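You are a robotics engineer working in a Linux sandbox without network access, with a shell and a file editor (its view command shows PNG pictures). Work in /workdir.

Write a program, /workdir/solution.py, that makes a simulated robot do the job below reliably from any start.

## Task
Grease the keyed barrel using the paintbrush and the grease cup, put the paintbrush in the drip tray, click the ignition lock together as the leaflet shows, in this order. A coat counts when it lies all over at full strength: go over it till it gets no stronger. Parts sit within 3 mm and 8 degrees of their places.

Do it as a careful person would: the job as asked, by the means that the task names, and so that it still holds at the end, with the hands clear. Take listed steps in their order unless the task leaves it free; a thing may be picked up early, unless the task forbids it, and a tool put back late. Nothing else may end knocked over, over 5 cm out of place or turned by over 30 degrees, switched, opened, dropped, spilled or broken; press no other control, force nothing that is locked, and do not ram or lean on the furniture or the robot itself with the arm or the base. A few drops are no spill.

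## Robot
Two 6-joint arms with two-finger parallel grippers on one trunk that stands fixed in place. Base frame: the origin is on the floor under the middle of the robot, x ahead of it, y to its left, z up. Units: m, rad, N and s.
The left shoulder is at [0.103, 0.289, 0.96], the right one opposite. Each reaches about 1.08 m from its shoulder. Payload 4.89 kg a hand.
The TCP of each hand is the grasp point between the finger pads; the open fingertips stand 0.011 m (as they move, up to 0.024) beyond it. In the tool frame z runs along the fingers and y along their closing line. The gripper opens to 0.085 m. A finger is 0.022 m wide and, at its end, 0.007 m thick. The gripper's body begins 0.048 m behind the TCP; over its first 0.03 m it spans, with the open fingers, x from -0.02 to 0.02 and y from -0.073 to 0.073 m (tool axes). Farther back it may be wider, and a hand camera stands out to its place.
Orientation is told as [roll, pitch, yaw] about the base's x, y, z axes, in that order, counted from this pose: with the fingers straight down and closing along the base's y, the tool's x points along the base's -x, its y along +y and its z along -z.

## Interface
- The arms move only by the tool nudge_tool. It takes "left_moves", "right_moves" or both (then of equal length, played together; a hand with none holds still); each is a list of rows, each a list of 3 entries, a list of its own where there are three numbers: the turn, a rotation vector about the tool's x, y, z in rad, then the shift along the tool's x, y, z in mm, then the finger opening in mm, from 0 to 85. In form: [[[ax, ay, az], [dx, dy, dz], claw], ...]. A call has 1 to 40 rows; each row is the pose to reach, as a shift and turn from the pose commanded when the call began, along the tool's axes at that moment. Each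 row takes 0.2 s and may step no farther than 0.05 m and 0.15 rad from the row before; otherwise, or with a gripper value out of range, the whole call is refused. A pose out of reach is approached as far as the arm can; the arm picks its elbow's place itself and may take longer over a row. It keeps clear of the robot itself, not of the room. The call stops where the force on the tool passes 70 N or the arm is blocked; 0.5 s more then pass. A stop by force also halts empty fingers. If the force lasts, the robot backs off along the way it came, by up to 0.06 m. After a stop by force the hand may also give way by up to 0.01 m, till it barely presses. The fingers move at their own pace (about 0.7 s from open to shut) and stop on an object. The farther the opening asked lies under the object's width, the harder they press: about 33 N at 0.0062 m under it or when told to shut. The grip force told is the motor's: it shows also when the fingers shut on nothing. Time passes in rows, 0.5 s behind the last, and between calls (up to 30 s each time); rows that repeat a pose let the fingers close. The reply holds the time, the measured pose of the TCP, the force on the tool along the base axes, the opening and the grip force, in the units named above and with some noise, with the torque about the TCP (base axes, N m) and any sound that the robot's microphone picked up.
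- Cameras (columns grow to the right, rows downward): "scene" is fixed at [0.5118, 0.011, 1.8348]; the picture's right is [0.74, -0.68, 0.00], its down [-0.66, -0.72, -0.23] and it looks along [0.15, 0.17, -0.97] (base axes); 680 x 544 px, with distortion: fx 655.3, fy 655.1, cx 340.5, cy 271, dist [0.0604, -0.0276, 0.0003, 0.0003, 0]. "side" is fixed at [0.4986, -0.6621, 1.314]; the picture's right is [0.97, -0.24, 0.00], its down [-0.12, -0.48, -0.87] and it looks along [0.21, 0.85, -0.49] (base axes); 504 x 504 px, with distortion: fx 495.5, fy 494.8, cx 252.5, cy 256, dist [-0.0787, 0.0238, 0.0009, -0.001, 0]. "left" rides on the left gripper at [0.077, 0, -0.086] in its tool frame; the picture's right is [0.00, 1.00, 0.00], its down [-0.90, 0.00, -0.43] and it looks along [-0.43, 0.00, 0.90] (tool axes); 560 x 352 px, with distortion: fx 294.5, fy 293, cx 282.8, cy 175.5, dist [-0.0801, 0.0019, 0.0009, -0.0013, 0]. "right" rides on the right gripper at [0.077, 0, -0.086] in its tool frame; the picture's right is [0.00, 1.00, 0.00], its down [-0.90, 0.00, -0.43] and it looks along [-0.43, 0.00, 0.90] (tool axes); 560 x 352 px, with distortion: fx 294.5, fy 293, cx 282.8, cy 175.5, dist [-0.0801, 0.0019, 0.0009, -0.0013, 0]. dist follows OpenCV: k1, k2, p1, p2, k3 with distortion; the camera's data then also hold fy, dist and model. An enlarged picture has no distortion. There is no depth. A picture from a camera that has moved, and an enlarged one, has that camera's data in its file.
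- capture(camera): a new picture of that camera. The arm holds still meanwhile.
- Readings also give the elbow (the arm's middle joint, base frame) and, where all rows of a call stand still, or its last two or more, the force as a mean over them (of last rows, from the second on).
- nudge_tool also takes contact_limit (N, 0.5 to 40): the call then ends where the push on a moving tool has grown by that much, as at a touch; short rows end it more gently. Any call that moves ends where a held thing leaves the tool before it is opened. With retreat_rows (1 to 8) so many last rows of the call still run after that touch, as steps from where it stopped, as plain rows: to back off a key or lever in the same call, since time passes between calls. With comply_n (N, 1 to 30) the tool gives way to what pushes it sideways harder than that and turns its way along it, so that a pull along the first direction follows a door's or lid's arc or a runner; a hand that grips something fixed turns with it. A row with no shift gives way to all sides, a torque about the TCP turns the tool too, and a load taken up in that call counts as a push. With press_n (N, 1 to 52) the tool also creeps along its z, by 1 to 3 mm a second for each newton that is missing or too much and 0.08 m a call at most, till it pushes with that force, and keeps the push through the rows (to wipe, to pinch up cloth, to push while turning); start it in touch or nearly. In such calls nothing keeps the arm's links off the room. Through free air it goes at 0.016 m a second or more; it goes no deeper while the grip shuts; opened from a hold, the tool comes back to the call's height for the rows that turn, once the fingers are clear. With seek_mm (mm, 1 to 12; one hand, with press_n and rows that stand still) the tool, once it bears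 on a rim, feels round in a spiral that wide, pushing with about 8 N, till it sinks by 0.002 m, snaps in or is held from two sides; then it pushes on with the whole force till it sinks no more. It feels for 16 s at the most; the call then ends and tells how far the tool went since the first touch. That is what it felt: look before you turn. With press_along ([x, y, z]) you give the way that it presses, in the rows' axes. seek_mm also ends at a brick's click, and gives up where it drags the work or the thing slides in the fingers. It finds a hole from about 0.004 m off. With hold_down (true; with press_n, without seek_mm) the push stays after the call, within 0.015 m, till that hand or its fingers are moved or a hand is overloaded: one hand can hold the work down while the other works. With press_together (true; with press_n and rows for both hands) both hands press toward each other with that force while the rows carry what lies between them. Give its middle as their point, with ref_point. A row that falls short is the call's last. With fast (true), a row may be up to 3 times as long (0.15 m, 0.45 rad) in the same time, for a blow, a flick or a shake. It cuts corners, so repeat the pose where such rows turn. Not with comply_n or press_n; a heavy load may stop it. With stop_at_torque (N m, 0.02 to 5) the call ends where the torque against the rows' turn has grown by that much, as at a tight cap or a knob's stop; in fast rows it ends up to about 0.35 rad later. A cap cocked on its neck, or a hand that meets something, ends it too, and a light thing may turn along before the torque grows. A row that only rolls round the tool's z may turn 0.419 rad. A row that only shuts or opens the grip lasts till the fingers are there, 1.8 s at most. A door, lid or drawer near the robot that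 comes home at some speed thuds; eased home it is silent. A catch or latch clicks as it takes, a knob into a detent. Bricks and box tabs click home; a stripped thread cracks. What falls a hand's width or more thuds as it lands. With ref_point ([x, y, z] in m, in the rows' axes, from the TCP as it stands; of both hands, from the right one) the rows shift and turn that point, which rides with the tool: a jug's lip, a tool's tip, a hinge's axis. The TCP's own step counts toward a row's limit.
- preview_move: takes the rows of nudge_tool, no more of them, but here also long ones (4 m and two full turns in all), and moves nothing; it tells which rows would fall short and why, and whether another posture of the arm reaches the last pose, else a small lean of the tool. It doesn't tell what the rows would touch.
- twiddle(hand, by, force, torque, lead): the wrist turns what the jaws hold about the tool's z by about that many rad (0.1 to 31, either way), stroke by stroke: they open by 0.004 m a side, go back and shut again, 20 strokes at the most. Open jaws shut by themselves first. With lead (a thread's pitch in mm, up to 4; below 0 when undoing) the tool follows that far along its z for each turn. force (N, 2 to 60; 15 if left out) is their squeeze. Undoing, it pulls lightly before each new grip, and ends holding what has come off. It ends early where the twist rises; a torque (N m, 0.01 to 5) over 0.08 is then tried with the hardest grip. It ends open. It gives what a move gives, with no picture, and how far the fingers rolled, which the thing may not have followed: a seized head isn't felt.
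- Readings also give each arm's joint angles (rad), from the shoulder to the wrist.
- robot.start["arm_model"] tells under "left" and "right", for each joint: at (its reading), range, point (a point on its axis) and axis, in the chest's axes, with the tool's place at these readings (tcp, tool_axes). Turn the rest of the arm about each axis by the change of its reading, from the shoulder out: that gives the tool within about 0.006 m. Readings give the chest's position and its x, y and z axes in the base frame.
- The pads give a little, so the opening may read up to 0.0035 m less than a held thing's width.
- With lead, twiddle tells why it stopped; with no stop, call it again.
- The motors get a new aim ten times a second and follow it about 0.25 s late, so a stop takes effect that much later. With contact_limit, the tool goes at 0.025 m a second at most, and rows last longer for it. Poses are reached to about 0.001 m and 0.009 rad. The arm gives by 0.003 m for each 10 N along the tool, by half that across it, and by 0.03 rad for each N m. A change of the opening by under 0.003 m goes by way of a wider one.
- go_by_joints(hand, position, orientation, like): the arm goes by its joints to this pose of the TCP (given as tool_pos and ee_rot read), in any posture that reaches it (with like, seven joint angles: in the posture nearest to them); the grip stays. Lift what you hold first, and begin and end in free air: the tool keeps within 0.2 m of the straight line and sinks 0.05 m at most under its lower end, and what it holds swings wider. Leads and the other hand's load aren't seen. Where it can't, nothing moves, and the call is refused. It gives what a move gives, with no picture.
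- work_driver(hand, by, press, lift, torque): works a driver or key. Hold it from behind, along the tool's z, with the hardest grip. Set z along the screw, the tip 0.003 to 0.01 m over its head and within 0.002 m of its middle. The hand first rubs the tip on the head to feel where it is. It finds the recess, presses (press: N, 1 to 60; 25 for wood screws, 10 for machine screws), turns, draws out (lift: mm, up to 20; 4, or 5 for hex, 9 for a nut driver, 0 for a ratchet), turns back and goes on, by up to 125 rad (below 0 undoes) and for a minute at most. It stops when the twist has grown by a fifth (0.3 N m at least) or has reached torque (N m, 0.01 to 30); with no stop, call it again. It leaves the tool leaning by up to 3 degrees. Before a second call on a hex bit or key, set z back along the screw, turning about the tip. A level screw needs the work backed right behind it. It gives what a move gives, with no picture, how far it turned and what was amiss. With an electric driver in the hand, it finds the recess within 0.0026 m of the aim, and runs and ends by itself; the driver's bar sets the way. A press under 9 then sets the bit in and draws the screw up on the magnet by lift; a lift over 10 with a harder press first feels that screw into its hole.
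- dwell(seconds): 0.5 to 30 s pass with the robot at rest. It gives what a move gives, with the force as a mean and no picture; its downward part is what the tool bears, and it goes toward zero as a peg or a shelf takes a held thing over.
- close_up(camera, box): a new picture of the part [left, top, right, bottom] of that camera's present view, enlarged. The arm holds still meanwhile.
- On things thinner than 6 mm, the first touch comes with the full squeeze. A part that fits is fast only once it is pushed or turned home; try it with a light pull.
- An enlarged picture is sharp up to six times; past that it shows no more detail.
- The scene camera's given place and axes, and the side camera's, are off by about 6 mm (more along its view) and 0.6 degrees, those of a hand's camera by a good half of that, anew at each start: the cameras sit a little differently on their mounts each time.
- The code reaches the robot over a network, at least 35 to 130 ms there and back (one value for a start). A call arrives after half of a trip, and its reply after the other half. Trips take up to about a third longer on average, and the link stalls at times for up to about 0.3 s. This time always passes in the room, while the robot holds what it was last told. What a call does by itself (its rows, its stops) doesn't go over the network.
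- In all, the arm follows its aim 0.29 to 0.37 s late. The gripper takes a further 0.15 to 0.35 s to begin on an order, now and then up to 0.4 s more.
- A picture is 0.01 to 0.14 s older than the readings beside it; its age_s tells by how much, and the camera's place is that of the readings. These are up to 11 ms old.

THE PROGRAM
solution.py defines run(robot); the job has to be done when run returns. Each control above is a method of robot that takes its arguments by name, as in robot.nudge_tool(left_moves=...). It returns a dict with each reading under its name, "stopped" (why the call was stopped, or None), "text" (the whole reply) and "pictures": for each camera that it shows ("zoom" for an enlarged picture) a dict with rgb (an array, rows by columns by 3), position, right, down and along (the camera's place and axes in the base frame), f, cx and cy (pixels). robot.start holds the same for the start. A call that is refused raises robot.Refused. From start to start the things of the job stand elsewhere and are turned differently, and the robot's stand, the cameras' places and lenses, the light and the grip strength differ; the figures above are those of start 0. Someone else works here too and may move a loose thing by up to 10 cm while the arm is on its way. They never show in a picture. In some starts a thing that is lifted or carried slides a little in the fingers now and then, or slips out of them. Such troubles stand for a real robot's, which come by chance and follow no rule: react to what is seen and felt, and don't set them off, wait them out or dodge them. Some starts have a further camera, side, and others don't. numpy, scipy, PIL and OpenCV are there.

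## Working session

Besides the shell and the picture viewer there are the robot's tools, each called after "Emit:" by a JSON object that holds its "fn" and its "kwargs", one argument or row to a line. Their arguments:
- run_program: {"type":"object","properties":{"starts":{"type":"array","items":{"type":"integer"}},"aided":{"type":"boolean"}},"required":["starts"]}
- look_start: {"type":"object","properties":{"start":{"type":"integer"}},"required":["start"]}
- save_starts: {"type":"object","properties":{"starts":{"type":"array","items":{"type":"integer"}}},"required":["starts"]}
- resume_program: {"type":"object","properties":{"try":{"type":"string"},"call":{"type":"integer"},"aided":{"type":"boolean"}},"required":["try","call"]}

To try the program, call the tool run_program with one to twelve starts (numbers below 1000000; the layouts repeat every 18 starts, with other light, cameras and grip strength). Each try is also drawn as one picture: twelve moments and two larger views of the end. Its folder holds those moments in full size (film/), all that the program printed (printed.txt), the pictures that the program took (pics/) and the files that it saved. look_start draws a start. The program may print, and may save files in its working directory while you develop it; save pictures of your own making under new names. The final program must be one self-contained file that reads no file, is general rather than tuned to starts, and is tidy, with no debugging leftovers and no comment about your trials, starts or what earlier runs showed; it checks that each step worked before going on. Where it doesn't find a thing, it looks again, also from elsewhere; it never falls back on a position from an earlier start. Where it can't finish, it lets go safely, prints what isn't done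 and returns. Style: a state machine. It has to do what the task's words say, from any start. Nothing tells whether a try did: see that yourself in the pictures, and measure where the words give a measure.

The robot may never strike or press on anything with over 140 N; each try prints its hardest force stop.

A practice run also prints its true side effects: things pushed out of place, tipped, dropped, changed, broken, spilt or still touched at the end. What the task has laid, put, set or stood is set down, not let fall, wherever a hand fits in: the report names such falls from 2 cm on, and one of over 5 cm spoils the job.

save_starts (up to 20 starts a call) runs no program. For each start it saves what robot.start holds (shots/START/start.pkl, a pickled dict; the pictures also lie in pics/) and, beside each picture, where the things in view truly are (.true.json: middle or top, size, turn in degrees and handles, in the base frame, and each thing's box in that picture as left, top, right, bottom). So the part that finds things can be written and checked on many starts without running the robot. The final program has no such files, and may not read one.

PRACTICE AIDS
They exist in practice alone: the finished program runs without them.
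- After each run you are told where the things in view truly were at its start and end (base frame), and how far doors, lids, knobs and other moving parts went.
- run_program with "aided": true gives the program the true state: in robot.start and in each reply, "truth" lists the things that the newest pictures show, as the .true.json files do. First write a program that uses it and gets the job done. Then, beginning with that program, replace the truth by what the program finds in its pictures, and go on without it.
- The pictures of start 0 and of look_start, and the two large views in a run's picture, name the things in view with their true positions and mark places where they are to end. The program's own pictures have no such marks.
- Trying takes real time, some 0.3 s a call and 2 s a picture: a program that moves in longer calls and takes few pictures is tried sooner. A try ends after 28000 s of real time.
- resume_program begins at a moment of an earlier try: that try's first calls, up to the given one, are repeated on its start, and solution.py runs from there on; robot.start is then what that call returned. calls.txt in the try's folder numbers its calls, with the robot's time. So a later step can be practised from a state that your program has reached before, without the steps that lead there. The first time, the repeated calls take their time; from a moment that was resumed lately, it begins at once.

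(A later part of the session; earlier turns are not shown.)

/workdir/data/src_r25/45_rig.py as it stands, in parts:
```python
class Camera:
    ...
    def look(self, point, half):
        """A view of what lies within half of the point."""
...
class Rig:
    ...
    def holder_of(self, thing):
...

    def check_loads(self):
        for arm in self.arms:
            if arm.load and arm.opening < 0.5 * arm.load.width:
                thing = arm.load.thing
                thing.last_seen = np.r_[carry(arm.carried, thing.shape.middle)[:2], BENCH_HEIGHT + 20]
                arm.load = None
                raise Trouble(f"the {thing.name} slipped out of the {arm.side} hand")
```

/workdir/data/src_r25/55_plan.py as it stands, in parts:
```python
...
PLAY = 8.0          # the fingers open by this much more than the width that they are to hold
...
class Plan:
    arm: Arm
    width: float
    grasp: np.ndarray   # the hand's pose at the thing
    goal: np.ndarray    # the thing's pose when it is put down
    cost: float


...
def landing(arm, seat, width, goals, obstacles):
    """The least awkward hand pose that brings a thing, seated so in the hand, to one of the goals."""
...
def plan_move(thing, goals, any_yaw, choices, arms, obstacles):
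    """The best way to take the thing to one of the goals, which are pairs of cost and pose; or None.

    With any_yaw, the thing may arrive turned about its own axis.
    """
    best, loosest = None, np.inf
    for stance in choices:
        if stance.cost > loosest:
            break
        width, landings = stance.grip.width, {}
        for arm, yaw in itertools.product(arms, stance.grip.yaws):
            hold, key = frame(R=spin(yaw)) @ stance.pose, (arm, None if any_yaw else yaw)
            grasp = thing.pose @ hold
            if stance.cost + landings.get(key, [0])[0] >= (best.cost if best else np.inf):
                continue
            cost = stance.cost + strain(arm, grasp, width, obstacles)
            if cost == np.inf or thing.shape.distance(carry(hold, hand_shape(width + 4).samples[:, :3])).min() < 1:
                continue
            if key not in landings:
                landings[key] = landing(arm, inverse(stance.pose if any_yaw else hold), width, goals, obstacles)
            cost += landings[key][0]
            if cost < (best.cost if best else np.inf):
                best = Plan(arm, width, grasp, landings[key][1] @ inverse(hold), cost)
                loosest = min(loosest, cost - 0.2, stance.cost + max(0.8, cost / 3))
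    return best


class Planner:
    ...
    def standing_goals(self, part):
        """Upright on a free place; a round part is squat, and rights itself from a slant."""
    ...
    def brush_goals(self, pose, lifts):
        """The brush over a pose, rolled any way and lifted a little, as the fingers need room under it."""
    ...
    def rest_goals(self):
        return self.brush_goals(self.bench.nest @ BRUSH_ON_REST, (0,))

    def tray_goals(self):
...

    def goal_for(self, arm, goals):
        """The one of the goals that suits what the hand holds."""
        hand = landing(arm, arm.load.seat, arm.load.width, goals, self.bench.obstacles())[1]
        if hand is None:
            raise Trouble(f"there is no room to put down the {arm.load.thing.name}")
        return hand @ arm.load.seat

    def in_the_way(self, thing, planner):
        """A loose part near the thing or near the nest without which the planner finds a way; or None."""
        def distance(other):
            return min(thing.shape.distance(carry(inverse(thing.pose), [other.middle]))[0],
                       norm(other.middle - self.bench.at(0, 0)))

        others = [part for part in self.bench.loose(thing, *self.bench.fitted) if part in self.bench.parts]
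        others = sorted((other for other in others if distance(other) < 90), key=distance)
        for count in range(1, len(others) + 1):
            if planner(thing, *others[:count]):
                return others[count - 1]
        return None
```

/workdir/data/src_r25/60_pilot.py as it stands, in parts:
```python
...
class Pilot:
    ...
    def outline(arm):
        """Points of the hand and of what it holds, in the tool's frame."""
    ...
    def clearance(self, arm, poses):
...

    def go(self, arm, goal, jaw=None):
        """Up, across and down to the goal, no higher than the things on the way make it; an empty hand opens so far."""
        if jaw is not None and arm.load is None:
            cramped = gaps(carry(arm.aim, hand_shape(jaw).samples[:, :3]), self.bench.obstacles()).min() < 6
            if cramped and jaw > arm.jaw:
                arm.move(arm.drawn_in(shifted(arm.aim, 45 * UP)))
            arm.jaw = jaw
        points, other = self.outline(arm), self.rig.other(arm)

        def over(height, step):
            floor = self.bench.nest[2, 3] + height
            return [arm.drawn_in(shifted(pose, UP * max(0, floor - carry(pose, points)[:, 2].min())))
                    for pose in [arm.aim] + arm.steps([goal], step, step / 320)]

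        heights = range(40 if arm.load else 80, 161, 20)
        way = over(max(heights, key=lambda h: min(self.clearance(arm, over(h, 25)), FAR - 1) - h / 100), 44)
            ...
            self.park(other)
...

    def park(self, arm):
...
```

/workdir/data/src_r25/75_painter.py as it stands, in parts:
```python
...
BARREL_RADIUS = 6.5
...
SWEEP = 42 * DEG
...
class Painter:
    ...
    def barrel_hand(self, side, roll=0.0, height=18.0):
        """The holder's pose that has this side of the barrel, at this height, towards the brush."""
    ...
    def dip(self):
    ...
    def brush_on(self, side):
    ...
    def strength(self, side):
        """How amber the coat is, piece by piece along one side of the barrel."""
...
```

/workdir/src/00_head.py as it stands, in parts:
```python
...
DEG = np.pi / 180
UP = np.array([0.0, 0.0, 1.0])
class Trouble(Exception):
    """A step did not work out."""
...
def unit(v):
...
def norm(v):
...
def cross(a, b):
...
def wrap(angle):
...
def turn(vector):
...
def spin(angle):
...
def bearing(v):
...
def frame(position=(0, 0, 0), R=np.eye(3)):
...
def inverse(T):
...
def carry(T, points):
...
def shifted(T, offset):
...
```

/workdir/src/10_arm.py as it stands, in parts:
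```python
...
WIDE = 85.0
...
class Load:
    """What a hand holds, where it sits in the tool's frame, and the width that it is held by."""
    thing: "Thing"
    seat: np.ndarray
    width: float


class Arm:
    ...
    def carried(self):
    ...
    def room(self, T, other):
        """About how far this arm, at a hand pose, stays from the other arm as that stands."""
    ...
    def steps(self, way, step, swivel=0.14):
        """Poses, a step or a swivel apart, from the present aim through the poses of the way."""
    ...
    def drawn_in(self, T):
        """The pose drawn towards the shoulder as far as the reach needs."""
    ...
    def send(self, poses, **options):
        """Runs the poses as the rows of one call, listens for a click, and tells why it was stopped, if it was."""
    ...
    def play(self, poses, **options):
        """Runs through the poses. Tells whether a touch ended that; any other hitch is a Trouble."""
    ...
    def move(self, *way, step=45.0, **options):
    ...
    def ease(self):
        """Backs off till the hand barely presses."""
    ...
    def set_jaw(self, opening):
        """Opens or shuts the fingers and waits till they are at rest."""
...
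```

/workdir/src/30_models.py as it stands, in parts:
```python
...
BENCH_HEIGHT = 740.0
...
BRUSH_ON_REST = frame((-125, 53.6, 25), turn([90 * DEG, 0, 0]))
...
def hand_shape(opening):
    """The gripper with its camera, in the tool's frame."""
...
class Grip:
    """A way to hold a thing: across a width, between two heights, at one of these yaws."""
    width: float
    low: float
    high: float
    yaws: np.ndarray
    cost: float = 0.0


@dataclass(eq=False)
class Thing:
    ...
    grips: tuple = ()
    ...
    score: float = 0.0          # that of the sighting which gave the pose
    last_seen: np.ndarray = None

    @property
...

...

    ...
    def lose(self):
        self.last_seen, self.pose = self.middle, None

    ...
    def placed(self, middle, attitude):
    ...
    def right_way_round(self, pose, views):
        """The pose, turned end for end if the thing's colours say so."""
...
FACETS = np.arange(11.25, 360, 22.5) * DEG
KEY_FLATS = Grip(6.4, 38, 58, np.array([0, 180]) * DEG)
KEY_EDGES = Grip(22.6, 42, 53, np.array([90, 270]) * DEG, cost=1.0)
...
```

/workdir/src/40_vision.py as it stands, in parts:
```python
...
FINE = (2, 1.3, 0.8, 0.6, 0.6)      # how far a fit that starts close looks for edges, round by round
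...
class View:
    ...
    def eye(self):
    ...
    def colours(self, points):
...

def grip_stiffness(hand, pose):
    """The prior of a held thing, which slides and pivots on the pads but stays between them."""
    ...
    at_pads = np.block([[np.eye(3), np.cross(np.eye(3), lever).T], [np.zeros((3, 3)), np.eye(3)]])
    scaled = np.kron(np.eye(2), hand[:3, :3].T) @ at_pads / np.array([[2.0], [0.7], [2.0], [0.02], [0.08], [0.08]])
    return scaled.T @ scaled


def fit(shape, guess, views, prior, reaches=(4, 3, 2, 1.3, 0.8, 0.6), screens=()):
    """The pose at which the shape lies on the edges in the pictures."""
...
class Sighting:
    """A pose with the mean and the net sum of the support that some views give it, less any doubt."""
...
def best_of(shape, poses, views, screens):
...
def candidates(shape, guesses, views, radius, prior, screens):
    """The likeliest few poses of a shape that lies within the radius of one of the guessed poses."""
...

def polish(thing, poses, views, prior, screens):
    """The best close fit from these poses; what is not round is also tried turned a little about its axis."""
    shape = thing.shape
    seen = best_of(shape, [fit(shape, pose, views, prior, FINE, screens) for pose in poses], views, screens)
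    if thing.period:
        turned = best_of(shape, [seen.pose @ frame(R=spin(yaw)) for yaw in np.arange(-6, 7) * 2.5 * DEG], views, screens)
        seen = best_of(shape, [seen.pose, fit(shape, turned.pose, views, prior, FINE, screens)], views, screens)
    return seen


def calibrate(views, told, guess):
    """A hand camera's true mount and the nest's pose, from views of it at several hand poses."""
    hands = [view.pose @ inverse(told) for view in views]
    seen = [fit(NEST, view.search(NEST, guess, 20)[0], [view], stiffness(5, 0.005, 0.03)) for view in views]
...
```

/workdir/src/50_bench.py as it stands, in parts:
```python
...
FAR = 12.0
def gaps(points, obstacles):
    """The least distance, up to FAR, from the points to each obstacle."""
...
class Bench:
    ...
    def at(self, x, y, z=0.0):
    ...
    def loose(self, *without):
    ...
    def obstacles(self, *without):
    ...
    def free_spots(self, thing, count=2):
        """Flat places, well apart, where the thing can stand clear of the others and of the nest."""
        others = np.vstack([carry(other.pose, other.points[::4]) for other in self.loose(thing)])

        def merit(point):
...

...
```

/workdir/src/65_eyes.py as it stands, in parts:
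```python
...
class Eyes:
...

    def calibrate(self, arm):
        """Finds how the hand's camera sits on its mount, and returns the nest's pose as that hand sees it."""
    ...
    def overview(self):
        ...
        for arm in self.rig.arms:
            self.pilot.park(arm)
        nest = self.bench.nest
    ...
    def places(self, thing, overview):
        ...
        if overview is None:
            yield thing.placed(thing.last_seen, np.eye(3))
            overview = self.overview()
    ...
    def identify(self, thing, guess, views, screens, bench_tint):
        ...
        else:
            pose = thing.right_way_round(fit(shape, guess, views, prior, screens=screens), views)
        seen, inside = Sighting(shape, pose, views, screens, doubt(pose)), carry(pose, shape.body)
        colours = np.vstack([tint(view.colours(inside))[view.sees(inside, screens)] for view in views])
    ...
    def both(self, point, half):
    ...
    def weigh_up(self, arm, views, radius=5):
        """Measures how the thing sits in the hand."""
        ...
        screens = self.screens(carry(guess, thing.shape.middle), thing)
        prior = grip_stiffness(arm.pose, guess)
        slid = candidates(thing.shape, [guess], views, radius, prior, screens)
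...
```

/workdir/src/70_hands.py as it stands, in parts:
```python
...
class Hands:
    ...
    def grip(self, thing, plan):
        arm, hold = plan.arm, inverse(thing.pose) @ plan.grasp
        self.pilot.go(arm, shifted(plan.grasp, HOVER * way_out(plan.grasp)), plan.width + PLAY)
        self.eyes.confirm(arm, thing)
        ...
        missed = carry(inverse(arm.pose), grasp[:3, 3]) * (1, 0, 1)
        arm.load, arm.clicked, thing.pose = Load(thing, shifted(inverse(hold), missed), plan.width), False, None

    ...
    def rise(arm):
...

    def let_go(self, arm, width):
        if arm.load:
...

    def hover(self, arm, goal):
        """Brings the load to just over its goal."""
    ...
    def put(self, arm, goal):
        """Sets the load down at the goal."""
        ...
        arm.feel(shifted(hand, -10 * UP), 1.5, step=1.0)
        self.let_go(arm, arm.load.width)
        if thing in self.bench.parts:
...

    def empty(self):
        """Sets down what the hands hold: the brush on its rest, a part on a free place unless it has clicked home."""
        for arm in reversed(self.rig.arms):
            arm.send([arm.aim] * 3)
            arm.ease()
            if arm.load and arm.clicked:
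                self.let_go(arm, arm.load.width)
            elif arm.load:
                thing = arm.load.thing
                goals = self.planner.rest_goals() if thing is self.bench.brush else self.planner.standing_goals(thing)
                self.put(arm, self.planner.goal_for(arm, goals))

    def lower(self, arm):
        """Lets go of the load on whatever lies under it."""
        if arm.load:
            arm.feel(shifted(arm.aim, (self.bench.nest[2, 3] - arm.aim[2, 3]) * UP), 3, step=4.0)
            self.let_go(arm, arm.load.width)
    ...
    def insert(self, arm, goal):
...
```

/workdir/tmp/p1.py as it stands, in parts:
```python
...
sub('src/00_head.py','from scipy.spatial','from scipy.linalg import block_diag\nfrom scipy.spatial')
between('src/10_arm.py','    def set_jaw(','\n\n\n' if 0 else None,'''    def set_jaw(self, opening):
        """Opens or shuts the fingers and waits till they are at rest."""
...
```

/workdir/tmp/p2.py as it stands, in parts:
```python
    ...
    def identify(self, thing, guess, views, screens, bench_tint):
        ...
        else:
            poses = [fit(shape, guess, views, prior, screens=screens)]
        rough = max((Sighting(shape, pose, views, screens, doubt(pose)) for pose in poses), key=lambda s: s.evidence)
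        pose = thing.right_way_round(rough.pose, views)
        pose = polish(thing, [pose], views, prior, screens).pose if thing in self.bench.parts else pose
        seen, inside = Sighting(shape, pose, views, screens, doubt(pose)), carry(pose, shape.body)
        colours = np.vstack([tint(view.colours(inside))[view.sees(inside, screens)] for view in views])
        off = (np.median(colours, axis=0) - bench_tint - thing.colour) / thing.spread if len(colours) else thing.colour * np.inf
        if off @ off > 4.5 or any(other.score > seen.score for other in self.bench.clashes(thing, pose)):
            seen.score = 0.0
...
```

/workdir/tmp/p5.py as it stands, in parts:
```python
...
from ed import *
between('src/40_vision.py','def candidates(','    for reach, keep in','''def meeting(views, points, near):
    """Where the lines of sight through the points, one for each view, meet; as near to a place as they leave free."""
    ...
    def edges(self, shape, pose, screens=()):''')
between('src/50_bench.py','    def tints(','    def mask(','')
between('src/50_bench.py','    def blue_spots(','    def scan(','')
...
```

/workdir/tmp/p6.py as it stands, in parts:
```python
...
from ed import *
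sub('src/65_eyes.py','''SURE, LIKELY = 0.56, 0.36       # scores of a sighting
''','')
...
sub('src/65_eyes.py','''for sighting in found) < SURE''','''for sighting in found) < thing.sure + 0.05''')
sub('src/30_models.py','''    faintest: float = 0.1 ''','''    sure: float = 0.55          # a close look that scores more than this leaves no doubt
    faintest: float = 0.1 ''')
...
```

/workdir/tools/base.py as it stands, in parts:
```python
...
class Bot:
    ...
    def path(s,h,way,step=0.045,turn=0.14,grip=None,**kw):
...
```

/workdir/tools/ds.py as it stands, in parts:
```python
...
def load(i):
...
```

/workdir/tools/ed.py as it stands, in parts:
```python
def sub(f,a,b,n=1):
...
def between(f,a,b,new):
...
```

```bash
cd /workdir; cat src/75_painter.py src/80_job.py tools/dev.py tools/m1.py tools/build.sh tools/ed.py; cat tmp/t35.py tmp/t16.py
```

```text
# ---------------------------------------------------------------- greasing

BARREL_RADIUS = 6.5
GREASE_LEVEL = 38.0
STROKE_HEIGHTS = (9.5, 9.5, 9.5, 12, 14.5, 17, 19.5, 22, 24, 26, 26, 26)    # along the rows of wafers
SWEEP = 42 * DEG
STEEP = 72 * DEG


class Painter:
    """The left hand rolls the barrel to and fro while the right one holds the loaded brush against it."""

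    def __init__(self, rig, bench, pilot, eyes):
        self.holder, self.worker = rig.left, rig.right
        self.bench, self.pilot, self.eyes = bench, pilot, eyes

    @property
    def spot(self):
        """Where the brush meets the barrel's axis."""
        return self.bench.at(-110, -55, 100)

    @property
    def heading(self):
        return self.holder.heading(self.spot) + 150 * DEG

    def barrel_hand(self, side, roll=0.0, height=18.0):
        """The holder's pose that has this side of the barrel, at this height, towards the brush."""
        barrel = frame(self.spot - height * UP, spin(self.heading + side * np.pi / 2 + roll))
        return barrel @ inverse(self.holder.load.seat)

    def brush_hand(self, tip, steep=0.0):
        """The worker's pose that has the brush's tip at this point."""
        seat, axes = self.worker.load.seat, hand_axes(self.heading)
        axes = swing(axes @ seat[:3, 2], math.sin(steep) * UP - math.cos(steep) * level(self.heading)) @ axes
        return frame(tip - axes @ seat[:3, 3], axes)

    def before(self, gap):
        return self.brush_hand(self.spot - (BARREL_RADIUS + gap) * level(self.heading))

    def make_way(self):
        """Takes the barrel aside, so that the brush can pass."""
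        aside = self.bench.at(-130, 260, 80) - self.holder.carried[:3, 3]
        self.pilot.go(self.holder, shifted(self.holder.aim, aside))

    def dip(self):
        cup, worker = self.bench.cup, self.worker
        self.make_way()
        self.pilot.go(worker, self.brush_hand(carry(cup.pose, (0, 0, 85)) + 105 * level(self.heading), STEEP))
        self.eyes.confirm(worker, cup, 15)
        surface = self.brush_hand(carry(cup.pose, (0, 0, GREASE_LEVEL)), STEEP)
        self.pilot.go(worker, shifted(surface, 32 * UP))
        touched = worker.feel(shifted(surface, 8 * UP), 2, step=4.0) or worker.feel(shifted(surface, -12 * UP), 1.5, 1.0)
        depth = surface[2, 3] - worker.pose[2, 3]
        worker.move(shifted(worker.aim, (32 + depth) * UP), step=10.0)
        if not touched or depth < -10:
            raise Trouble("the brush did not reach the grease")
        self.pilot.go(worker, self.before(60))

    def brush_on(self, side):
        holder, worker = self.holder, self.worker
        self.pilot.go(holder, self.barrel_hand(side))
        worker.move(self.before(15), self.before(15))
        self.eyes.weigh_up(worker, [holder.camera.look(carry(worker.carried, (0, 0, 15)), 40)], 8)
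        holder.move(self.barrel_hand(side, -SWEEP, STROKE_HEIGHTS[0]))
        worker.move(self.before(4))
        worker.settle(self.before(4))
        worker.press(level(self.heading), 1, rows=10, hold_down=True)
        advance = (worker.pose - self.before(0))[:3, 3] @ level(self.heading)
        if advance < 6:
            poses = []
            for count, height in enumerate(STROKE_HEIGHTS):
                rolls = SWEEP * np.array([-0.6, 0, 0.6, 1, 1]) * (-1) ** count
                poses += [self.barrel_hand(side, roll, height) for roll in rolls]
            holder.play(poses, fast=True)
        worker.aim = worker.pose
        worker.move(self.before(60))
        if advance >= 6:
            raise Trouble("the brush missed the barrel")

    def strength(self, side):
        """How amber the coat is, piece by piece along one side of the barrel."""
        holder, worker = self.holder, self.worker
        axes = self.before(0)[:3, :3]
        self.pilot.go(worker, frame(self.spot - axes @ (-100, -90, 130), axes))
        facing = wrap(bearing(self.spot - carry(worker.pose, worker.camera.mount[:3, 3])) - self.heading)
        self.pilot.go(holder, self.barrel_hand(side, facing))
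        views = self.eyes.both(self.spot + 8 * UP, 34)
        self.eyes.weigh_up(holder, views)
        view = worker.camera.look(self.spot, 18)
        across, along = np.meshgrid(np.linspace(-2.2, 2.2, 9), np.linspace(9, 27.5, 60))
        points = np.dstack([across, np.full_like(along, side * BARREL_RADIUS), along]).reshape(6, -1, 3)
        rgb = view.colours(carry(holder.carried, points))
        return np.percentile((rgb[..., 0] - rgb[..., 2]) / (rgb.mean(axis=-1) + 5), 65, axis=1)

    def coat(self):
        """Goes over both sides, each time with fresh grease, till the coat gets no stronger anywhere."""
        before = np.array([self.strength(side) for side in (1, -1)])
        for sides in ((-1, 1), (1, -1)) * 3:
            self.dip()
            for side in sides:
                self.brush_on(side)
            after = np.array([self.strength(side) for side in (1, -1)])
            if after.min() > 0.25 and np.max(after - before) < 0.05:
                self.make_way()
                return
            before = after
        raise Trouble("the coat does not get even")


# ---------------------------------------------------------------- the job

class State(Enum):
    ORIENT = auto()
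    SURVEY = auto()
    TAKE_BARREL = auto()
    TAKE_BRUSH = auto()
    GREASE = auto()
    STOW_BRUSH = auto()
    STAND_BARREL = auto()
    FIT_PART = auto()
    RECOVER = auto()
    GIVE_UP = auto()
    DONE = auto()


class Job:
    """The state machine: each state is a method that returns the next state."""
    MOST_TROUBLES = 12

    def __init__(self, robot):
        self.rig, self.bench = Rig(robot), Bench()
        self.pilot, self.planner = Pilot(self.rig, self.bench), Planner(self.rig, self.bench)
        self.eyes = Eyes(self.rig, self.bench, self.pilot)
        self.hands = Hands(self.rig, self.bench, self.pilot, self.eyes, self.planner)
        self.painter = Painter(self.rig, self.bench, self.pilot, self.eyes)
        self.oriented, self.greased, self.troubles = False, False, 0

    def run(self):
        state = State.ORIENT
        while state is not State.DONE:
            print(f"{self.rig.readings['time']:5.0f} s  {state.name}")
            try:
                state = getattr(self, state.name.lower())()
            except Trouble as trouble:
                print("trouble:", trouble)
                self.troubles += 1
                state = State.RECOVER if self.troubles <= self.MOST_TROUBLES else State.GIVE_UP
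        print("not done: " + "; ".join(self.undone()) if self.undone() else "the job is done")

    def undone(self):
        steps = [("greasing the barrel", self.greased), ("the brush in the drip tray", self.bench.brush_in_tray())]
        steps += [(f"fitting the {part.name}", self.bench.holds(part)) for part in self.bench.parts]
        return [step for step, done in steps if not done]

    def orient(self):
        for arm in self.rig.arms:
            arm.move(arm.rest)
        self.eyes.find_station()
        seen = []
        for arm in self.rig.arms:
            self.bench.nest = self.eyes.calibrate(arm)
            seen.append(self.bench.nest)
        self.bench.nest = nudged(seen[0], difference(seen[1], seen[0]) / 2)
        self.oriented = True
        return State.SURVEY

    def survey(self):
        self.eyes.survey()
        self.bench.fitted = list(itertools.takewhile(lambda p: p.clicked or self.bench.seated(p), self.bench.fitted))
        if not self.greased:
            return State.TAKE_BARREL
        if not self.bench.brush_in_tray():
            return State.TAKE_BRUSH
        return State.DONE if self.bench.fitted == self.bench.parts else State.FIT_PART

    def take_barrel(self):
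        self.hands.free(self.bench.brush, self.planner.to_paint)
        self.hands.take(self.bench.barrel, self.planner.to_hold)
        self.painter.make_way()
        return State.TAKE_BRUSH

    def take_brush(self):
        self.hands.take(self.bench.brush, self.planner.to_tray if self.greased else self.planner.to_paint)
        return State.STOW_BRUSH if self.greased else State.GREASE

    def grease(self):
        self.painter.coat()
        self.greased = True
        return State.STOW_BRUSH

    def stow_brush(self):
        arm = self.rig.holder_of(self.bench.brush)
        goal = self.planner.goal_for(arm, self.planner.tray_goals())
        self.pilot.go(arm, shifted(goal @ inverse(arm.load.seat), 60 * UP))
        self.eyes.confirm(arm, self.bench.tray, 12)
        self.hands.put(arm, self.planner.goal_for(arm, self.planner.tray_goals()))
        return State.STAND_BARREL

    def stand_barrel(self):
        arm = self.rig.holder_of(self.bench.barrel)
        if arm:
            self.hands.put(arm, self.planner.goal_for(arm, self.planner.standing_goals(self.bench.barrel)))
        return State.SURVEY

    def fit_part(self):
        part = self.bench.parts[len(self.bench.fitted)]
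        if not part.clicked and not self.bench.seated(part, 3.0 if part.snaps else 1.8):
            plan = self.hands.take(part, self.planner.to_seat)
            self.hands.insert(plan.arm, plan.goal)
        if part.snaps and not part.clicked and self.bench.seated(part, 3.0):
            self.hands.thumb(part)
        if not part.clicked and not self.bench.seated(part, 0.8 if part.snaps else 1.8):
            raise Trouble(f"the {part.name} does not sit right")
        self.bench.fitted.append(part)
        return State.SURVEY

    def recover(self):
        if not self.oriented:
            return State.ORIENT
        self.hands.empty()
        return State.SURVEY

    def give_up(self):
        if self.oriented:
            with suppress(Trouble):
                self.hands.empty()
            for arm, step in itertools.product(self.rig.arms, (self.hands.lower, self.pilot.park)):
                with suppress(Trouble):
                    step(arm)
        return State.DONE


def run(robot):
    Job(robot).run()

# ======== dev layer
import re,time as _t,traceback,pickle
np.set_printoptions(precision=1,suppress=True,linewidth=200)
class D: truth={}; handled=set(); rec=[]; job=None; n=0; t0=_t.process_time(); loud=False
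def now(): return f"{D.job.rig.readings['time']:6.1f} #{D.n:<4d}" if D.job else ''
def log(*a): print(now(),*a,flush=True)
_call=Rig.call
def call(s,name,**kw):
    r=_call(s,name,**kw); D.n+=1
    for t in r.get('truth') or []:
        o=D.truth.get(t['name']); D.truth[t['name']]=t; k=lambda t:1000*np.array(t.get('centre') or t['top'])
        if o and norm((k(o)-k(t))[:2])>3 and not any(a.load and a.load.thing.name==t['name'] for a in s.arms) and t['name'] not in D.handled: log('    MOVED',t['name'],k(o),k(t),o.get('yaw'),t.get('yaw'),t.get('tilt'))
    D.handled|={a.load.thing.name for a in s.arms if a.load}
    extra=[l for l in r['text'].split('\n') if l and not re.match(r'(left_|right_|chest|time|truth|picture|left joints|right joints)',l)]
    if name!='close_up' and (r['stopped'] or extra): log('    ~',[e[:110] for e in extra])
    return r
Rig.call=call
def rel(p): return p-D.job.bench.nest[:3,3]
def pd(T): return f"{rel(T[:3,3])} t{tilt_of(T)/DEG:.0f} y{bearing(T[:3,0])/DEG:.0f}"
def err(th,T):
    t=D.truth.get(th.name)
    if not t or 'centre' not in t: return ''
    return f"| err{carry(T,th.shape.middle)-1000*np.array(t['centre'])} Tt{t.get('tilt')} Ty{t.get('yaw')}"
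def snap(tag,views,items):
    D.rec.append(dict(n=D.n,tag=tag,pose=items[0][1],truth=dict(D.truth),nest=D.job.bench.nest,arms=[(a.pose,a.opening) for a in D.job.rig.arms],
        views=[dict(jpg=cv2.imencode('.jpg',v.rgb.astype(np.uint8),[1,95])[1],pose=v.pose,f=v.f,cx=v.centre[0],cy=v.centre[1],distance=v.distance) for v in views]))
    ims=[]
    for v in views:
        im=cv2.resize(v.rgb.astype(np.uint8),None,fx=1.25,fy=1.25,interpolation=cv2.INTER_CUBIC)
        for (sh,T,sc),col in zip(items,((255,0,0),(0,255,0),(0,255,255))):
            for u in (v.project(v.edges(sh,T,sc)[0])+.5)*1.25-.5: cv2.circle(im,(int(u[0]*8),int(u[1]*8)),7,col,-1,cv2.LINE_AA,3)
        ims.append(cv2.resize(im,(700,438)))
    cv2.imwrite(f'v{D.n:04d}_{tag}.jpg',np.hstack(ims)[...,::-1],[1,80])
def hook(cls,name,after=None,before=None):
    f=getattr(cls,name); static=isinstance(cls.__dict__[name],staticmethod)
    def g(*a,**k):
        if before: before(*a,**k)
        r=f(*a,**k)
        if after: after(r,*a,**k)
        return r
    setattr(cls,name,staticmethod(g) if static else g)
_S=Sighting.__init__
def S(s,shape,pose,views,screens=()): _S(s,shape,pose,views,screens); s.a=(shape,views,screens); D.seen=(getattr(D,'seen',[])+[s])[-12:]
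Sighting.__init__=S
def best(T): return min(D.seen,key=lambda s:np.abs(s.pose-T).sum())
def a_inspect(r,s,th,g): log('  inspect',th.name,pd(r.pose),f's{r.score:.2f}',err(th,r.pose)); snap('ins_'+th.name[-4:].strip(),r.a[1],[(th.shape,r.pose,r.a[2])])
hook(Eyes,'inspect',a_inspect)
_refine=Eyes.refine
def refine(s,th,views,*a,**k):
    p=th.pose
    try: _refine(s,th,views,*a,**k)
    finally:
        b=best(th.pose if th.pose is not None else p); d=difference(b.pose,p)
        log('  refine',th.name,pd(b.pose),f's{b.score:.2f} d{d[:3]}{d[3:]/DEG}',err(th,b.pose)); snap('ref_'+th.name[-4:].strip(),views,[(th.shape,b.pose,b.a[2])])
Eyes.refine=refine
_weigh=Eyes.weigh_up
def weigh(s,arm,views,*a,**k):
    p=arm.load.seat; th=arm.load.thing
    try: _weigh(s,arm,views,*a,**k)
    finally:
        b=best(arm.carried); d=difference(arm.load.seat,p)
        log('  weigh',th.name,pd(b.pose),f's{b.score:.2f} tool d{d[:3]}{d[3:]/DEG}',err(th,b.pose)); snap('wei_'+th.name[-4:].strip(),views,[(th.shape,b.pose,b.a[2])])
Eyes.weigh_up=weigh
hook(Eyes,'calibrate',lambda r,s,arm:log('  cal',arm.side,r[:3,3],f'{bearing(r[:3,0])/DEG:.2f}',(r[:3,3]-1000*np.array(D.truth['paintbrush']['centre'])-[124.95,76.9,-25]) if 'paintbrush' in D.truth else ''))
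def b_grip(s,th,p):
    h=inverse(th.pose)@p.grasp; log('  grip',th.name,p.arm.side,f'c{p.cost:.1f} w{p.width} a{angle_between(h[:3,2],-UP)/DEG:.0f} z{carry(h,[0,0,tip_length(p.width)])[2]:.0f} lean{angle_between(p.grasp[:3,2],-UP)/DEG:.0f} goal',pd(p.goal))
hook(Hands,'grip',lambda r,s,th,p:log(f'  gripped w={p.arm.opening:.1f} f={float(p.arm.reading("gripper_force")):.0f}'),b_grip)
def foot(arm): return f"{pd(arm.carried) if arm.load else rel(arm.pose[:3,3])} F{arm.reading('ft_force')}"
hook(Arm,'feel',lambda r,arm,goal,*a,**k:log('   feel',arm.side,'touched' if r else 'free',foot(arm),'left',goal[:3,3]-arm.pose[:3,3]) if r or arm.load else None)
hook(Arm,'press',lambda r,arm,way,f,*a,**k:log('   press',f,k,foot(arm)))
hook(Hands,'line_up',lambda r,s,arm,goal,lift:log('   lined up',pd(arm.carried),'goal',pd(goal)))
_search=View.search
def search(s,shape,pose,radius,*a,**k):
    r=_search(s,shape,pose,radius,*a,**k)
    if radius==3 and 'likeness' in k: D.scores.append(round(r[1],2))
    return r
View.search=search
D.scores=[]
def a_survey(r,s):
    if D.scores: log('  scores',D.scores)
    D.scores=[]
hook(Eyes,'survey',a_survey)
_look=Camera.look
def look(s,*a): D.view=_look(s,*a); return D.view
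Camera.look=look
def a_strength(r,s,side): log('  strength',side,np.round(100*r).astype(int)); snap(f'coat{side}',[D.view],[(Shape([Block((-2.2,2.2),sorted((side*6.5,side*6.4)),(9,27.5),0.01,axis=1)]),s.holder.carried,())])
hook(Painter,'strength',a_strength)
hook(Arm,'ease',lambda r,arm:log('   eased',foot(arm)))
hook(Hands,'let_go',lambda r,s,arm,w:log('   let go',arm.side))
def run(robot):
    D.truth={t['name']:t for t in robot.start.get('truth') or []}
    job=D.job=Job(robot); job.MOST_TROUBLES=globals().get('TROUBLES',3)
    try:
        if 'setup' in globals(): setup(job)
        job.run()
    except Exception: traceback.print_exc(); print(traceback.format_exc())
    pickle.dump(D.rec,open('rec.pkl','wb'))
    print(f'cpu {_t.process_time()-D.t0:.0f}s calls {D.n}')
def setup(job):
    b=D.truth['paintbrush']['centre']
    if abs(b[1]+0.094)>0.02:   # assembly only
        job.greased=True; job.bench.brush_in_tray=lambda:True
#!/bin/bash
cd /workdir; cat src/*.py "$@" > solution.py; python3 -m pyflakes solution.py 2>/dev/null; python3 -c "compile(open('solution.py').read(),'s','exec')"
def sub(f,a,b,n=1):
    f='/workdir/'+f; s=open(f).read(); assert s.count(a)>=1,(f,a); assert n==0 or s.count(a)==n,(f,a,s.count(a)); open(f,'w').write(s.replace(a,b))
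def between(f,a,b,new):
    f='/workdir/'+f; s=open(f).read(); i=s.index(a); j=s.index(b,i) if b else len(s); open(f,'w').write(s[:i]+new+s[j:])
import sys,time; sys.path.insert(0,'/workdir/tmp')
from t30 import *
def amber(view,pose,angle,half):
    across,along=np.meshgrid(np.linspace(-half,half,16),np.linspace(7.6,26.2,90))
    P=np.dstack([np.full_like(along,6.7),across,along])@spin(angle).T
    rgb=view.colours(carry(pose,P)).reshape(6,15,2,8,3).mean(axis=(1,3))
    return (rgb[...,0]-rgb[...,2])/rgb.mean(axis=-1)
for s in (4,9):
    for r in [r for r in pickle.load(open(f'data/r25/rec{s}.pkl','rb')) if r['tag'].startswith('coat')][:10]:
        v=views(r)[0]; side=int(r['tag'][4:]); a=side*np.pi/2+22.5*DEG
        bare=np.median(amber(v,r['pose'],a-58*DEG,1))
        print(s,r['n'],side,round(100*bare),np.round(100*(amber(v,r['pose'],a,2.8)-bare)).astype(int).T.tolist())
import sys; sys.path.insert(0,'/workdir/tools')
from lib import *
class Rb:
    def __init__(s,st): s.start=st
def desc(p,th):
    if p is None: return 'NONE'
    h=inverse(th.pose)@p.grasp; tips=carry(h,[0,0,tip_length(p.width)]); H=p.goal@h
    return f"{p.arm.side[0]} c{p.cost:.1f} w{p.width:.0f} a{angle_between(h[:3,2],-UP)/DEG:.0f} z{tips[2]:.0f} s{angle_between(p.grasp[:3,2],-UP)/DEG:.0f} g{tilt_of(p.goal)/DEG:.0f}"
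def solve_(th,planner):
    global line
    line+=f' | {th.name[-4:]} '
    for k in range(4):
        p=planner(th); line+=desc(p,th) if p else ''
        if p: return p
        o=P.in_the_way(th,planner) or th
        p=P.to_spot(o); line+=f'[stage {o.name[-4:]} '+desc(p,o)+'] '
        if p is None: return
        o.pose=p.goal
        if tilt_of(p.goal)<.6: o.pose=b.rested(o,frame(p.goal[:3,3],swing(p.goal[:3,2],UP)@p.goal[:3,:3]),UP)
for i in map(int,sys.argv[1:]):
    d=pickle.load(open(f'data/d{i}.pkl','rb')); rig=Rig(Rb(d['start'])); b=Bench(); b.nest=frame(true_nest(d)); P=Planner(rig,b)
    for th,p in zip(b.things,pickle.load(open(f'data/scan{i}.pkl','rb'))): th.pose=p
    for th,p in zip(b.parts,pickle.load(open(f'data/close{i}.pkl','rb'))): th.pose=shifted(p,UP*.4)
    b.brush.pose=b.nest@BRUSH_ON_REST; t0=time.time(); line=f'{i:2d} '
    p=solve_(b.barrel,P.to_hold); b.barrel.pose=None
    q=solve_(b.brush,P.to_paint)
    if q: line+=f' lift{q.goal[2,3]-b.tray.pose[2,3]-8.4:.0f} tip{-q.goal[1,2]:.0f}'; b.brush.pose=b.rested(b.brush,q.goal,UP)
    b.barrel.pose=p.goal; line+=f' spot{(p.goal[:3,3]-b.nest[:3,3]).round()}'
    for th in b.parts:
        p=solve_(th,P.to_seat)
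        if p is None: break
        th.pose=p.goal; b.fitted.append(th)
    print(line,f'{time.time()-t0:.0f}s',flush=True)
```

```bash
cd /workdir; cat > tmp/e40.py <<'EOF'
import sys; sys.path.insert(0,'/workdir/tools')
from ed import *
# 1. grips carried by plans and loads
sub('src/10_arm.py','''    """What a hand holds, where it sits in the tool's frame, and the width that it is held by."""
    thing: "Thing"
    seat: np.ndarray
    width: float''','''    """What a hand holds, where it sits in the tool's frame, and how it is held."""
    thing: "Thing"
    seat: np.ndarray
    grip: "Grip"''')
sub('src/30_models.py','''    yaws: np.ndarray
    cost: float = 0.0
''','''    yaws: np.ndarray
    cost: float = 0.0
    roll: float = 0.08          # how far the thing may be turned about the line of the fingers
''')
sub('src/30_models.py','KEY_FLATS = Grip(6.4, 38, 58, np.array([0, 180]) * DEG)','KEY_FLATS = Grip(6.4, 38, 58, np.array([0, 180]) * DEG, roll=0.008)')
sub('src/30_models.py','''        self.last_seen, self.pose = self.middle, None''','''        self.last_seen, self.pose = self.pose, None''')
sub('src/30_models.py','''    last_seen: np.ndarray = None
''','''    last_seen: np.ndarray = None    # its pose before it was lost
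''')
sub('src/40_vision.py','def grip_stiffness(hand, pose):','def grip_stiffness(hand, pose, grip):')
sub('src/40_vision.py','''    scaled = np.kron(np.eye(2), hand[:3, :3].T) @ at_pads / np.array([[2.0], [0.7], [2.0], [0.02], [0.08], [0.08]])
''','''    spreads = np.array([2.0, 0.7, 2.0, 0.02, 0.08, grip.roll])
    scaled = np.kron(np.eye(2), hand[:3, :3].T) @ at_pads / spreads[:, None]
''')
between('src/40_vision.py','def polish(','def calibrate(','''def polish(thing, poses, views, prior, screens):
    """The best close fit from these poses; what is not round is also tried turned a little, if the prior lets it."""
    shape = thing.shape
    seen = best_of(shape, [fit(shape, pose, views, prior, FINE, screens) for pose in poses], views, screens)
    axis = seen.pose[:3, 2]
    if thing.period and axis @ prior[3:, 3:] @ axis < 0.025 ** -2:
        turned = best_of(shape, [seen.pose @ frame(R=spin(yaw)) for yaw in np.arange(-6, 7) * 2.5 * DEG], views, screens)
        turned = Sighting(shape, fit(shape, turned.pose, views, prior, FINE, screens), views, screens, 0.005)
        seen = max(seen, turned, key=lambda sighting: sighting.evidence)
    return seen


''')
between('src/45_rig.py','    def check_loads(self):',None,'''    def check_loads(self):
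        for arm in self.arms:
            if arm.load and arm.opening < 0.5 * arm.load.grip.width:
                thing = arm.load.thing
                fall = carry(arm.carried, thing.shape.middle)[2] - BENCH_HEIGHT - 20
                thing.last_seen, arm.load = shifted(arm.carried, -fall * UP), None
                raise Trouble(f"the {thing.name} slipped out of the {arm.side} hand")


''')
sub('src/50_bench.py','''        others = np.vstack([carry(other.pose, other.points[::4]) for other in self.loose(thing)])
''','''        places = [(other, other.last_seen if other.pose is None else other.pose) for other in self.things]
        others = np.vstack([carry(pose, other.points[::4]) for other, pose in places
                            if other is not thing and pose is not None])
''')
sub('src/55_plan.py','''    arm: Arm
    width: float
''','''    arm: Arm
    grip: Grip
''')
sub('src/55_plan.py','Plan(arm, width, grasp,','Plan(arm, stance.grip, grasp,')
sub('src/55_plan.py','arm.load.width','arm.load.grip.width')
sub('src/55_plan.py','''        return self.brush_goals(self.bench.nest @ BRUSH_ON_REST, (0,))''','''        return self.brush_goals(self.bench.nest @ BRUSH_ON_REST, (0, 3, 6))''')
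between('src/60_pilot.py','    def go(self',None,'''    def route(self, arm, goal):
        """Up, across and down to the goal, no higher than the things on the way make it."""
        points = self.outline(arm)

        def over(height, step):
            floor = self.bench.nest[2, 3] + height
            return [arm.drawn_in(shifted(pose, UP * max(0, floor - carry(pose, points)[:, 2].min())))
                    for pose in [arm.aim] + arm.steps([goal], step, step / 320)]

        heights = range(40 if arm.load else 80, 161, 20)
        way = over(max(heights, key=lambda h: min(self.clearance(arm, over(h, 25)), FAR - 1) - h / 100), 44)
        return [way[0], *way, way[-1], goal, goal]

    def go(self, arm, goal, jaw=None):
        """Moves a hand to the goal, once an idle other hand is out of the way; an empty hand opens so far."""
        if jaw is not None and arm.load is None:
            cramped = gaps(carry(arm.aim, hand_shape(jaw).samples[:, :3]), self.bench.obstacles()).min() < 6
            if cramped and jaw > arm.jaw:
                arm.move(arm.drawn_in(shifted(arm.aim, 45 * UP)))
            arm.jaw = jaw
        way, other = self.route(arm, goal), self.rig.other(arm)
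        if goal is not arm.rest and other.load is None and min(arm.room(pose, other) for pose in way) < 25:
            self.make_way(other)
        arm.move(*way, step=49.0)

    def make_way(self, arm):
        """Takes an empty hand to its rest, and one with a part low over the bench to its own side."""
        if arm.load:
            self.go(arm, shifted(arm.aim, self.bench.at(-130, 260 * arm.outward, 80) - arm.carried[:3, 3]))
        elif norm(arm.aim[:3, 3] - arm.rest[:3, 3]) > 10:
            self.go(arm, arm.rest, WIDE)

''')
sub('src/65_eyes.py','self.pilot.park(arm)','self.pilot.make_way(arm)')
sub('src/65_eyes.py','yield thing.placed(thing.last_seen, np.eye(3))','yield thing.last_seen',2)
sub('src/65_eyes.py','grip_stiffness(arm.pose, guess)','grip_stiffness(arm.pose, guess, arm.load.grip)')
sub('src/65_eyes.py','''            pose = thing.right_way_round(fit(shape, guess, views, prior, screens=screens), views)
''','''            poses = [fit(shape, guess, views, prior, screens=screens)]
            if thing is self.bench.brush and Sighting(shape, poses[0], views, screens).score < thing.sure:
                point, across = carry(guess, shape.middle), unit(cross(guess[:3, 2], UP))
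                propped = [thing.placed(point, turn(pitch * across + slew * UP) @ guess[:3, :3])
                           for pitch in np.arange(-24, 25, 3) * DEG for slew in np.arange(-4, 5, 2) * DEG]
                poses += candidates(shape, propped, views, 20, prior, screens)
            pose = thing.right_way_round(best_of(shape, poses, views, screens).pose, views)
''')
f='src/70_hands.py'
sub(f,'''        arm, hold = plan.arm, inverse(thing.pose) @ plan.grasp
''','''        arm, width, hold = plan.arm, plan.grip.width, inverse(thing.pose) @ plan.grasp
''')
sub(f,'shifted(inverse(hold), missed), plan.width)','shifted(inverse(hold), missed), plan.grip)')
sub(f,'plan.width','width',0)
sub(f,'''            self.let_go(arm, width)
''','''            self.withdraw(arm, width)
''')
between(f,'    def let_go(','    def hover(','''    def withdraw(self, arm, width):
        arm.set_jaw(width + PLAY)
        self.rise(arm)

    def let_go(self, arm):
        thing, grip = arm.load.thing, arm.load.grip
        thing.pose, thing.clicked, arm.load = arm.carried, thing.snaps and arm.clicked, None
        self.withdraw(arm, grip.width)

''')
sub(f,'self.let_go(arm, arm.load.width)','self.let_go(arm)',0)
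between(f,'    def empty(','    def lower(','''    def empty(self):
        """Sets down what the hands hold: the brush on its rest, a part on a free place unless it has clicked home."""
        for arm in self.rig.arms:
            arm.send([arm.aim] * 3)
            arm.ease()
        arm = self.rig.holder_of(self.bench.brush)
        if arm:
            self.pilot.make_way(self.rig.other(arm))
            self.put(arm, self.planner.goal_for(arm, self.planner.rest_goals(), self.planner.tray_goals()))
        for arm in self.rig.arms:
            if arm.load and arm.load.thing.snaps and arm.clicked:
                self.let_go(arm)
            elif arm.load:
                self.put(arm, self.planner.goal_for(arm, self.planner.standing_goals(arm.load.thing)))

''')
between('src/55_plan.py','    def goal_for(','    def in_the_way(','''    def goal_for(self, arm, *choices):
        """The goal that suits what the hand holds, from the first of these lists that has one."""
        for goals in choices:
            hand = landing(arm, arm.load.seat, arm.load.grip.width, goals, self.bench.obstacles())[1]
            if hand is not None:
                return hand @ arm.load.seat
        raise Trouble(f"there is no room to put down the {arm.load.thing.name}")

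''')
f='src/75_painter.py'
between(f,'BARREL_RADIUS','class Painter','''BARREL_RADIUS = 6.5
GREASE_LEVEL = 38.0
WAFERS = 22.5 * DEG         # the two rows of wafers lie this far round from the flats of the key
STROKE_HEIGHTS = (9.5, 9.5, 9.5, 12, 14.5, 17, 19.5, 22, 24, 26, 26, 26)
STROKE = DEG * np.array([-27, -27, -13, 8, 28, 42, 42])
STEEP = 72 * DEG
COATED, NO_STRONGER = 0.25, 0.06


''')
sub(f,'150 * DEG','158 * DEG')
sub(f,'''has this side of the barrel, at this height, towards the brush."""''','''has this side's row of wafers, at this height, towards the brush."""''')
sub(f,'side * np.pi / 2 + roll))','side * np.pi / 2 - WAFERS + roll))')
between(f,'    def make_way(','    def dip(','')
sub(f,'self.make_way()','self.pilot.make_way(self.holder)',0)
sub(f,'self.barrel_hand(side, -SWEEP, STROKE_HEIGHTS[0])','self.barrel_hand(side, STROKE[0], STROKE_HEIGHTS[0])')
sub(f,'''            poses = []
            for count, height in enumerate(STROKE_HEIGHTS):
                rolls = SWEEP * np.array([-0.6, 0, 0.6, 1, 1]) * (-1) ** count
                poses += [self.barrel_hand(side, roll, height) for roll in rolls]
            holder.play(poses, fast=True)
''','''            holder.play([self.barrel_hand(side, roll, height) for count, height in enumerate(STROKE_HEIGHTS)
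                         for roll in STROKE[::(-1) ** count][2:]], fast=True)
''')
between(f,'    def strength(',None,'''    def strength(self, side):
        """How much more amber than the bare metal the coat is, piece by piece over one row of wafers."""
        holder, worker = self.holder, self.worker
        axes = self.before(0)[:3, :3]
        self.pilot.go(worker, frame(self.spot - axes @ (-100, -90, 130), axes))
        facing = wrap(bearing(self.spot - carry(worker.pose, worker.camera.mount[:3, 3])) - self.heading)
        self.pilot.go(holder, self.barrel_hand(side, facing))
        self.eyes.weigh_up(holder, self.eyes.both(self.spot + 8 * UP, 34))
        view = worker.camera.look(self.spot, 18)

        def amber(angle, half):
            across, along = np.meshgrid(np.linspace(-half, half, 16), np.linspace(7.6, 26.2, 90))
            points = np.dstack([np.full_like(along, BARREL_RADIUS + 0.2), across, along]) @ spin(angle).T
            rgb = view.colours(carry(holder.carried, points)).reshape(6, 15, 2, 8, 3).mean(axis=(1, 3))
            return (rgb[..., 0] - rgb[..., 2]) / (rgb.mean(axis=-1) + 1)

        row = side * np.pi / 2 + WAFERS
        return amber(row, 2.8) - np.median(amber(row - 58 * DEG, 1.0))

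    def coat(self):
        """Goes over both sides, each time with fresh grease, till the coat is all over and gets no stronger."""
        before = after = 0.0
        for sides in ((-1, 1), (1, -1)) * 3:
            self.dip()
            for side in sides:
                self.brush_on(side)
            before, after = after, np.array([self.strength(side) for side in (1, -1)])
            if after.min() > COATED and np.max(after - before) < NO_STRONGER:
                break
        if np.median(after, axis=(1, 2)).min() < COATED or np.mean(after - before) > NO_STRONGER:
            raise Trouble("the coat does not come to full strength")
        self.pilot.make_way(self.holder)


''')
f='src/80_job.py'
sub(f,'self.painter.make_way()','self.pilot.make_way(self.rig.left)')
sub(f,'self.pilot.park','self.pilot.make_way')
sub(f,'except Trouble as trouble:','except Exception as trouble:')
sub(f,'suppress(Trouble)','suppress(Exception)',0)
EOF
python3 tmp/e40.py && tools/build.sh && grep -n "\.width" src/*.py | grep -v "grip.width"; grep -h "inspect paintbrush\|inspect drip\|inspect grease" data/r25/p*.txt | cut -c1-130 | head -40
```

```text
src/60_pilot.py:14:        return np.vstack([hand_shape(arm.load.width).samples[::2, :3], carry(arm.load.seat, arm.load.thing.points)])
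  60.7 #29     inspect grease cup [  -4.3 -197.6   -0.1] t0 y-1 s0.80 | err[ 0.5  0.4 -0.3] Tt0 Ty47.0
  71.4 #33     inspect drip tray [103.7 -89.8  -1.8] t0 y0 s0.79 | err[ 1.5  0.2 -0.9] Tt0 Ty-90.0
  91.4 #38     inspect paintbrush [-124.5   53.3   24.2] t90 y-0 s0.80 | err[ 0.2 -0.1 -0.1] Tt0 Ty90.0
  61.2 #29     inspect grease cup [ -24.2 -182.5   -0.2] t0 y8 s0.79 | err[ 0.6 -0.5  0.7] Tt0 Ty166.0
  72.5 #33     inspect drip tray [102.2 -92.4  -2.1] t0 y-2 s0.75 | err[ 1.   0.6 -0.2] Tt0 Ty-92.0
  86.5 #37     inspect paintbrush [-125.    52.6   25.6] t90 y0 s0.78 | err[-0.1 -0.9  1.2] Tt0 Ty90.0
  61.1 #29     inspect grease cup [  -2.3 -197.3   -0.2] t0 y-3 s0.78 | err[ 0.6  0.4 -0.4] Tt0 Ty-90.0
  78.2 #34     inspect drip tray [106.8 -92.5  -1.7] t0 y176 s0.77 | err[-1.3 -0.7 -0.8] Tt0 Ty-94.0
  92.2 #38     inspect paintbrush [-124.3   54.    23.6] t89 y-0 s0.79 | err[-0.3  0.3 -0.3] Tt0 Ty90.0
  58.7 #29     inspect grease cup [ -23.7 -170.    -0.3] t0 y4 s0.80 | err[ 0.2 -0.1  0.1] Tt0 Ty-54.0
  69.2 #33     inspect drip tray [130.3 -45.6  -1.9] t0 y179 s0.76 | err[-2.8  0.4 -0.4] Tt0 Ty-90.0
  83.3 #37     inspect paintbrush [-127.3   52.9   25. ] t90 y-179 s0.61 | err[-0.1 -0.7  0.9] Tt0 Ty90.0
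  61.6 #29     inspect grease cup [ -24.2 -191.1   -0.1] t0 y3 s0.80 | err[ 0.7 -0.1 -0.5] Tt0 Ty78.0
  73.3 #33     inspect drip tray [103.9 -90.8  -1.6] t0 y-0 s0.74 | err[ 1.7 -0.8 -1.1] Tt0 Ty-90.0
  88.2 #37     inspect paintbrush [-123.    52.3   24. ] t90 y-0 s0.79 | err[ 0.9 -1.1 -0.8] Tt0 Ty90.0
  59.5 #29     inspect grease cup [  -3.5 -169.3   -0.1] t0 y2 s0.79 | err[ 0.3 -0.2  0.2] Tt0 Ty-69.0
  70.5 #33     inspect drip tray [116.8 -94.4  -2.1] t0 y179 s0.77 | err[ 0.7  0.7 -0.8] Tt0 Ty-90.0
  84.2 #37     inspect paintbrush [-124.7   52.4   25.6] t90 y-0 s0.78 | err[-0. -1.  1.] Tt0 Ty90.0
  61.1 #29     inspect grease cup [  -7.2 -168.8   -0.1] t0 y5 s0.80 | err[ 0.8 -0.1 -0.1] Tt0 Ty-142.0
  72.7 #33     inspect drip tray [116.3 -52.2  -1.8] t0 y3 s0.77 | err[ 1.2  0.5 -0.8] Tt0 Ty93.0
  86.9 #37     inspect paintbrush [-125.3   52.9   25.9] t90 y0 s0.78 | err[-0.4 -0.8  1.8] Tt0 Ty90.0
  59.2 #29     inspect grease cup [  -8.9 -189.6   -0.2] t0 y5 s0.79 | err[1.1 0.2 0.7] Tt0 Ty-90.0
  69.7 #33     inspect drip tray [104.3 -90.2  -2. ] t0 y-0 s0.76 | err[ 2.3 -0.5 -0.2] Tt0 Ty-90.0
  88.1 #38     inspect paintbrush [-124.7   53.2   24.4] t89 y-0 s0.78 | err[-0.1 -0.5  1.9] Tt0 Ty90.0
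  60.9 #29     inspect grease cup [ -28.1 -186.4   -0.3] t0 y4 s0.79 | err[ 0.7  0.2 -0.1] Tt0 Ty131.0
  72.2 #33     inspect drip tray [103.3 -88.9  -1.9] t0 y0 s0.77 | err[ 1.1  0.8 -0.7] Tt0 Ty-90.0
  87.0 #37     inspect paintbrush [-124.9   53.3   26.3] t90 y-0 s0.77 | err[-0.1 -0.5  1.6] Tt0 Ty90.0
  57.8 #29     inspect grease cup [ -41.4 -195.2   -0.1] t0 y-3 s0.77 | err[ 0.6 -0.3 -0. ] Tt0 Ty-95.0
  68.9 #33     inspect drip tray [ 98.4 -87.4  -1.6] t0 y179 s0.77 | err[-0.6  0.5 -0.5] Tt0 Ty-91.0
  82.5 #37     inspect paintbrush [-127.4   54.2   27.8] t90 y-179 s0.61 | err[-0.2  0.6  2.4] Tt0 Ty90.0
  60.1 #29     inspect grease cup [ -32.4 -175.4    0. ] t0 y-5 s0.79 | err[ 0.3 -0.4  0.3] Tt0 Ty-10.0
  71.4 #33     inspect drip tray [ 98.5 -86.   -1.5] t0 y171 s0.75 | err[ 0.3  1.  -0.2] Tt0 Ty-98.0
  86.0 #37     inspect paintbrush [-125.1   52.7   26.6] t90 y0 s0.78 | err[-0.2 -0.8  2. ] Tt0 Ty90.0
  58.2 #29     inspect grease cup [ -42.1 -192.6   -0.2] t0 y0 s0.80 | err[ 0.8  0.4 -0.5] Tt0 Ty-23.0
  68.7 #33     inspect drip tray [103.4 -89.4  -1.6] t0 y-0 s0.78 | err[ 1.3  0.6 -0.9] Tt0 Ty-90.0
  81.3 #37     inspect paintbrush [-125.5   50.    28.1] t90 y0 s0.76 | err[-0.5 -3.5  1.7] Tt0 Ty90.0
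```

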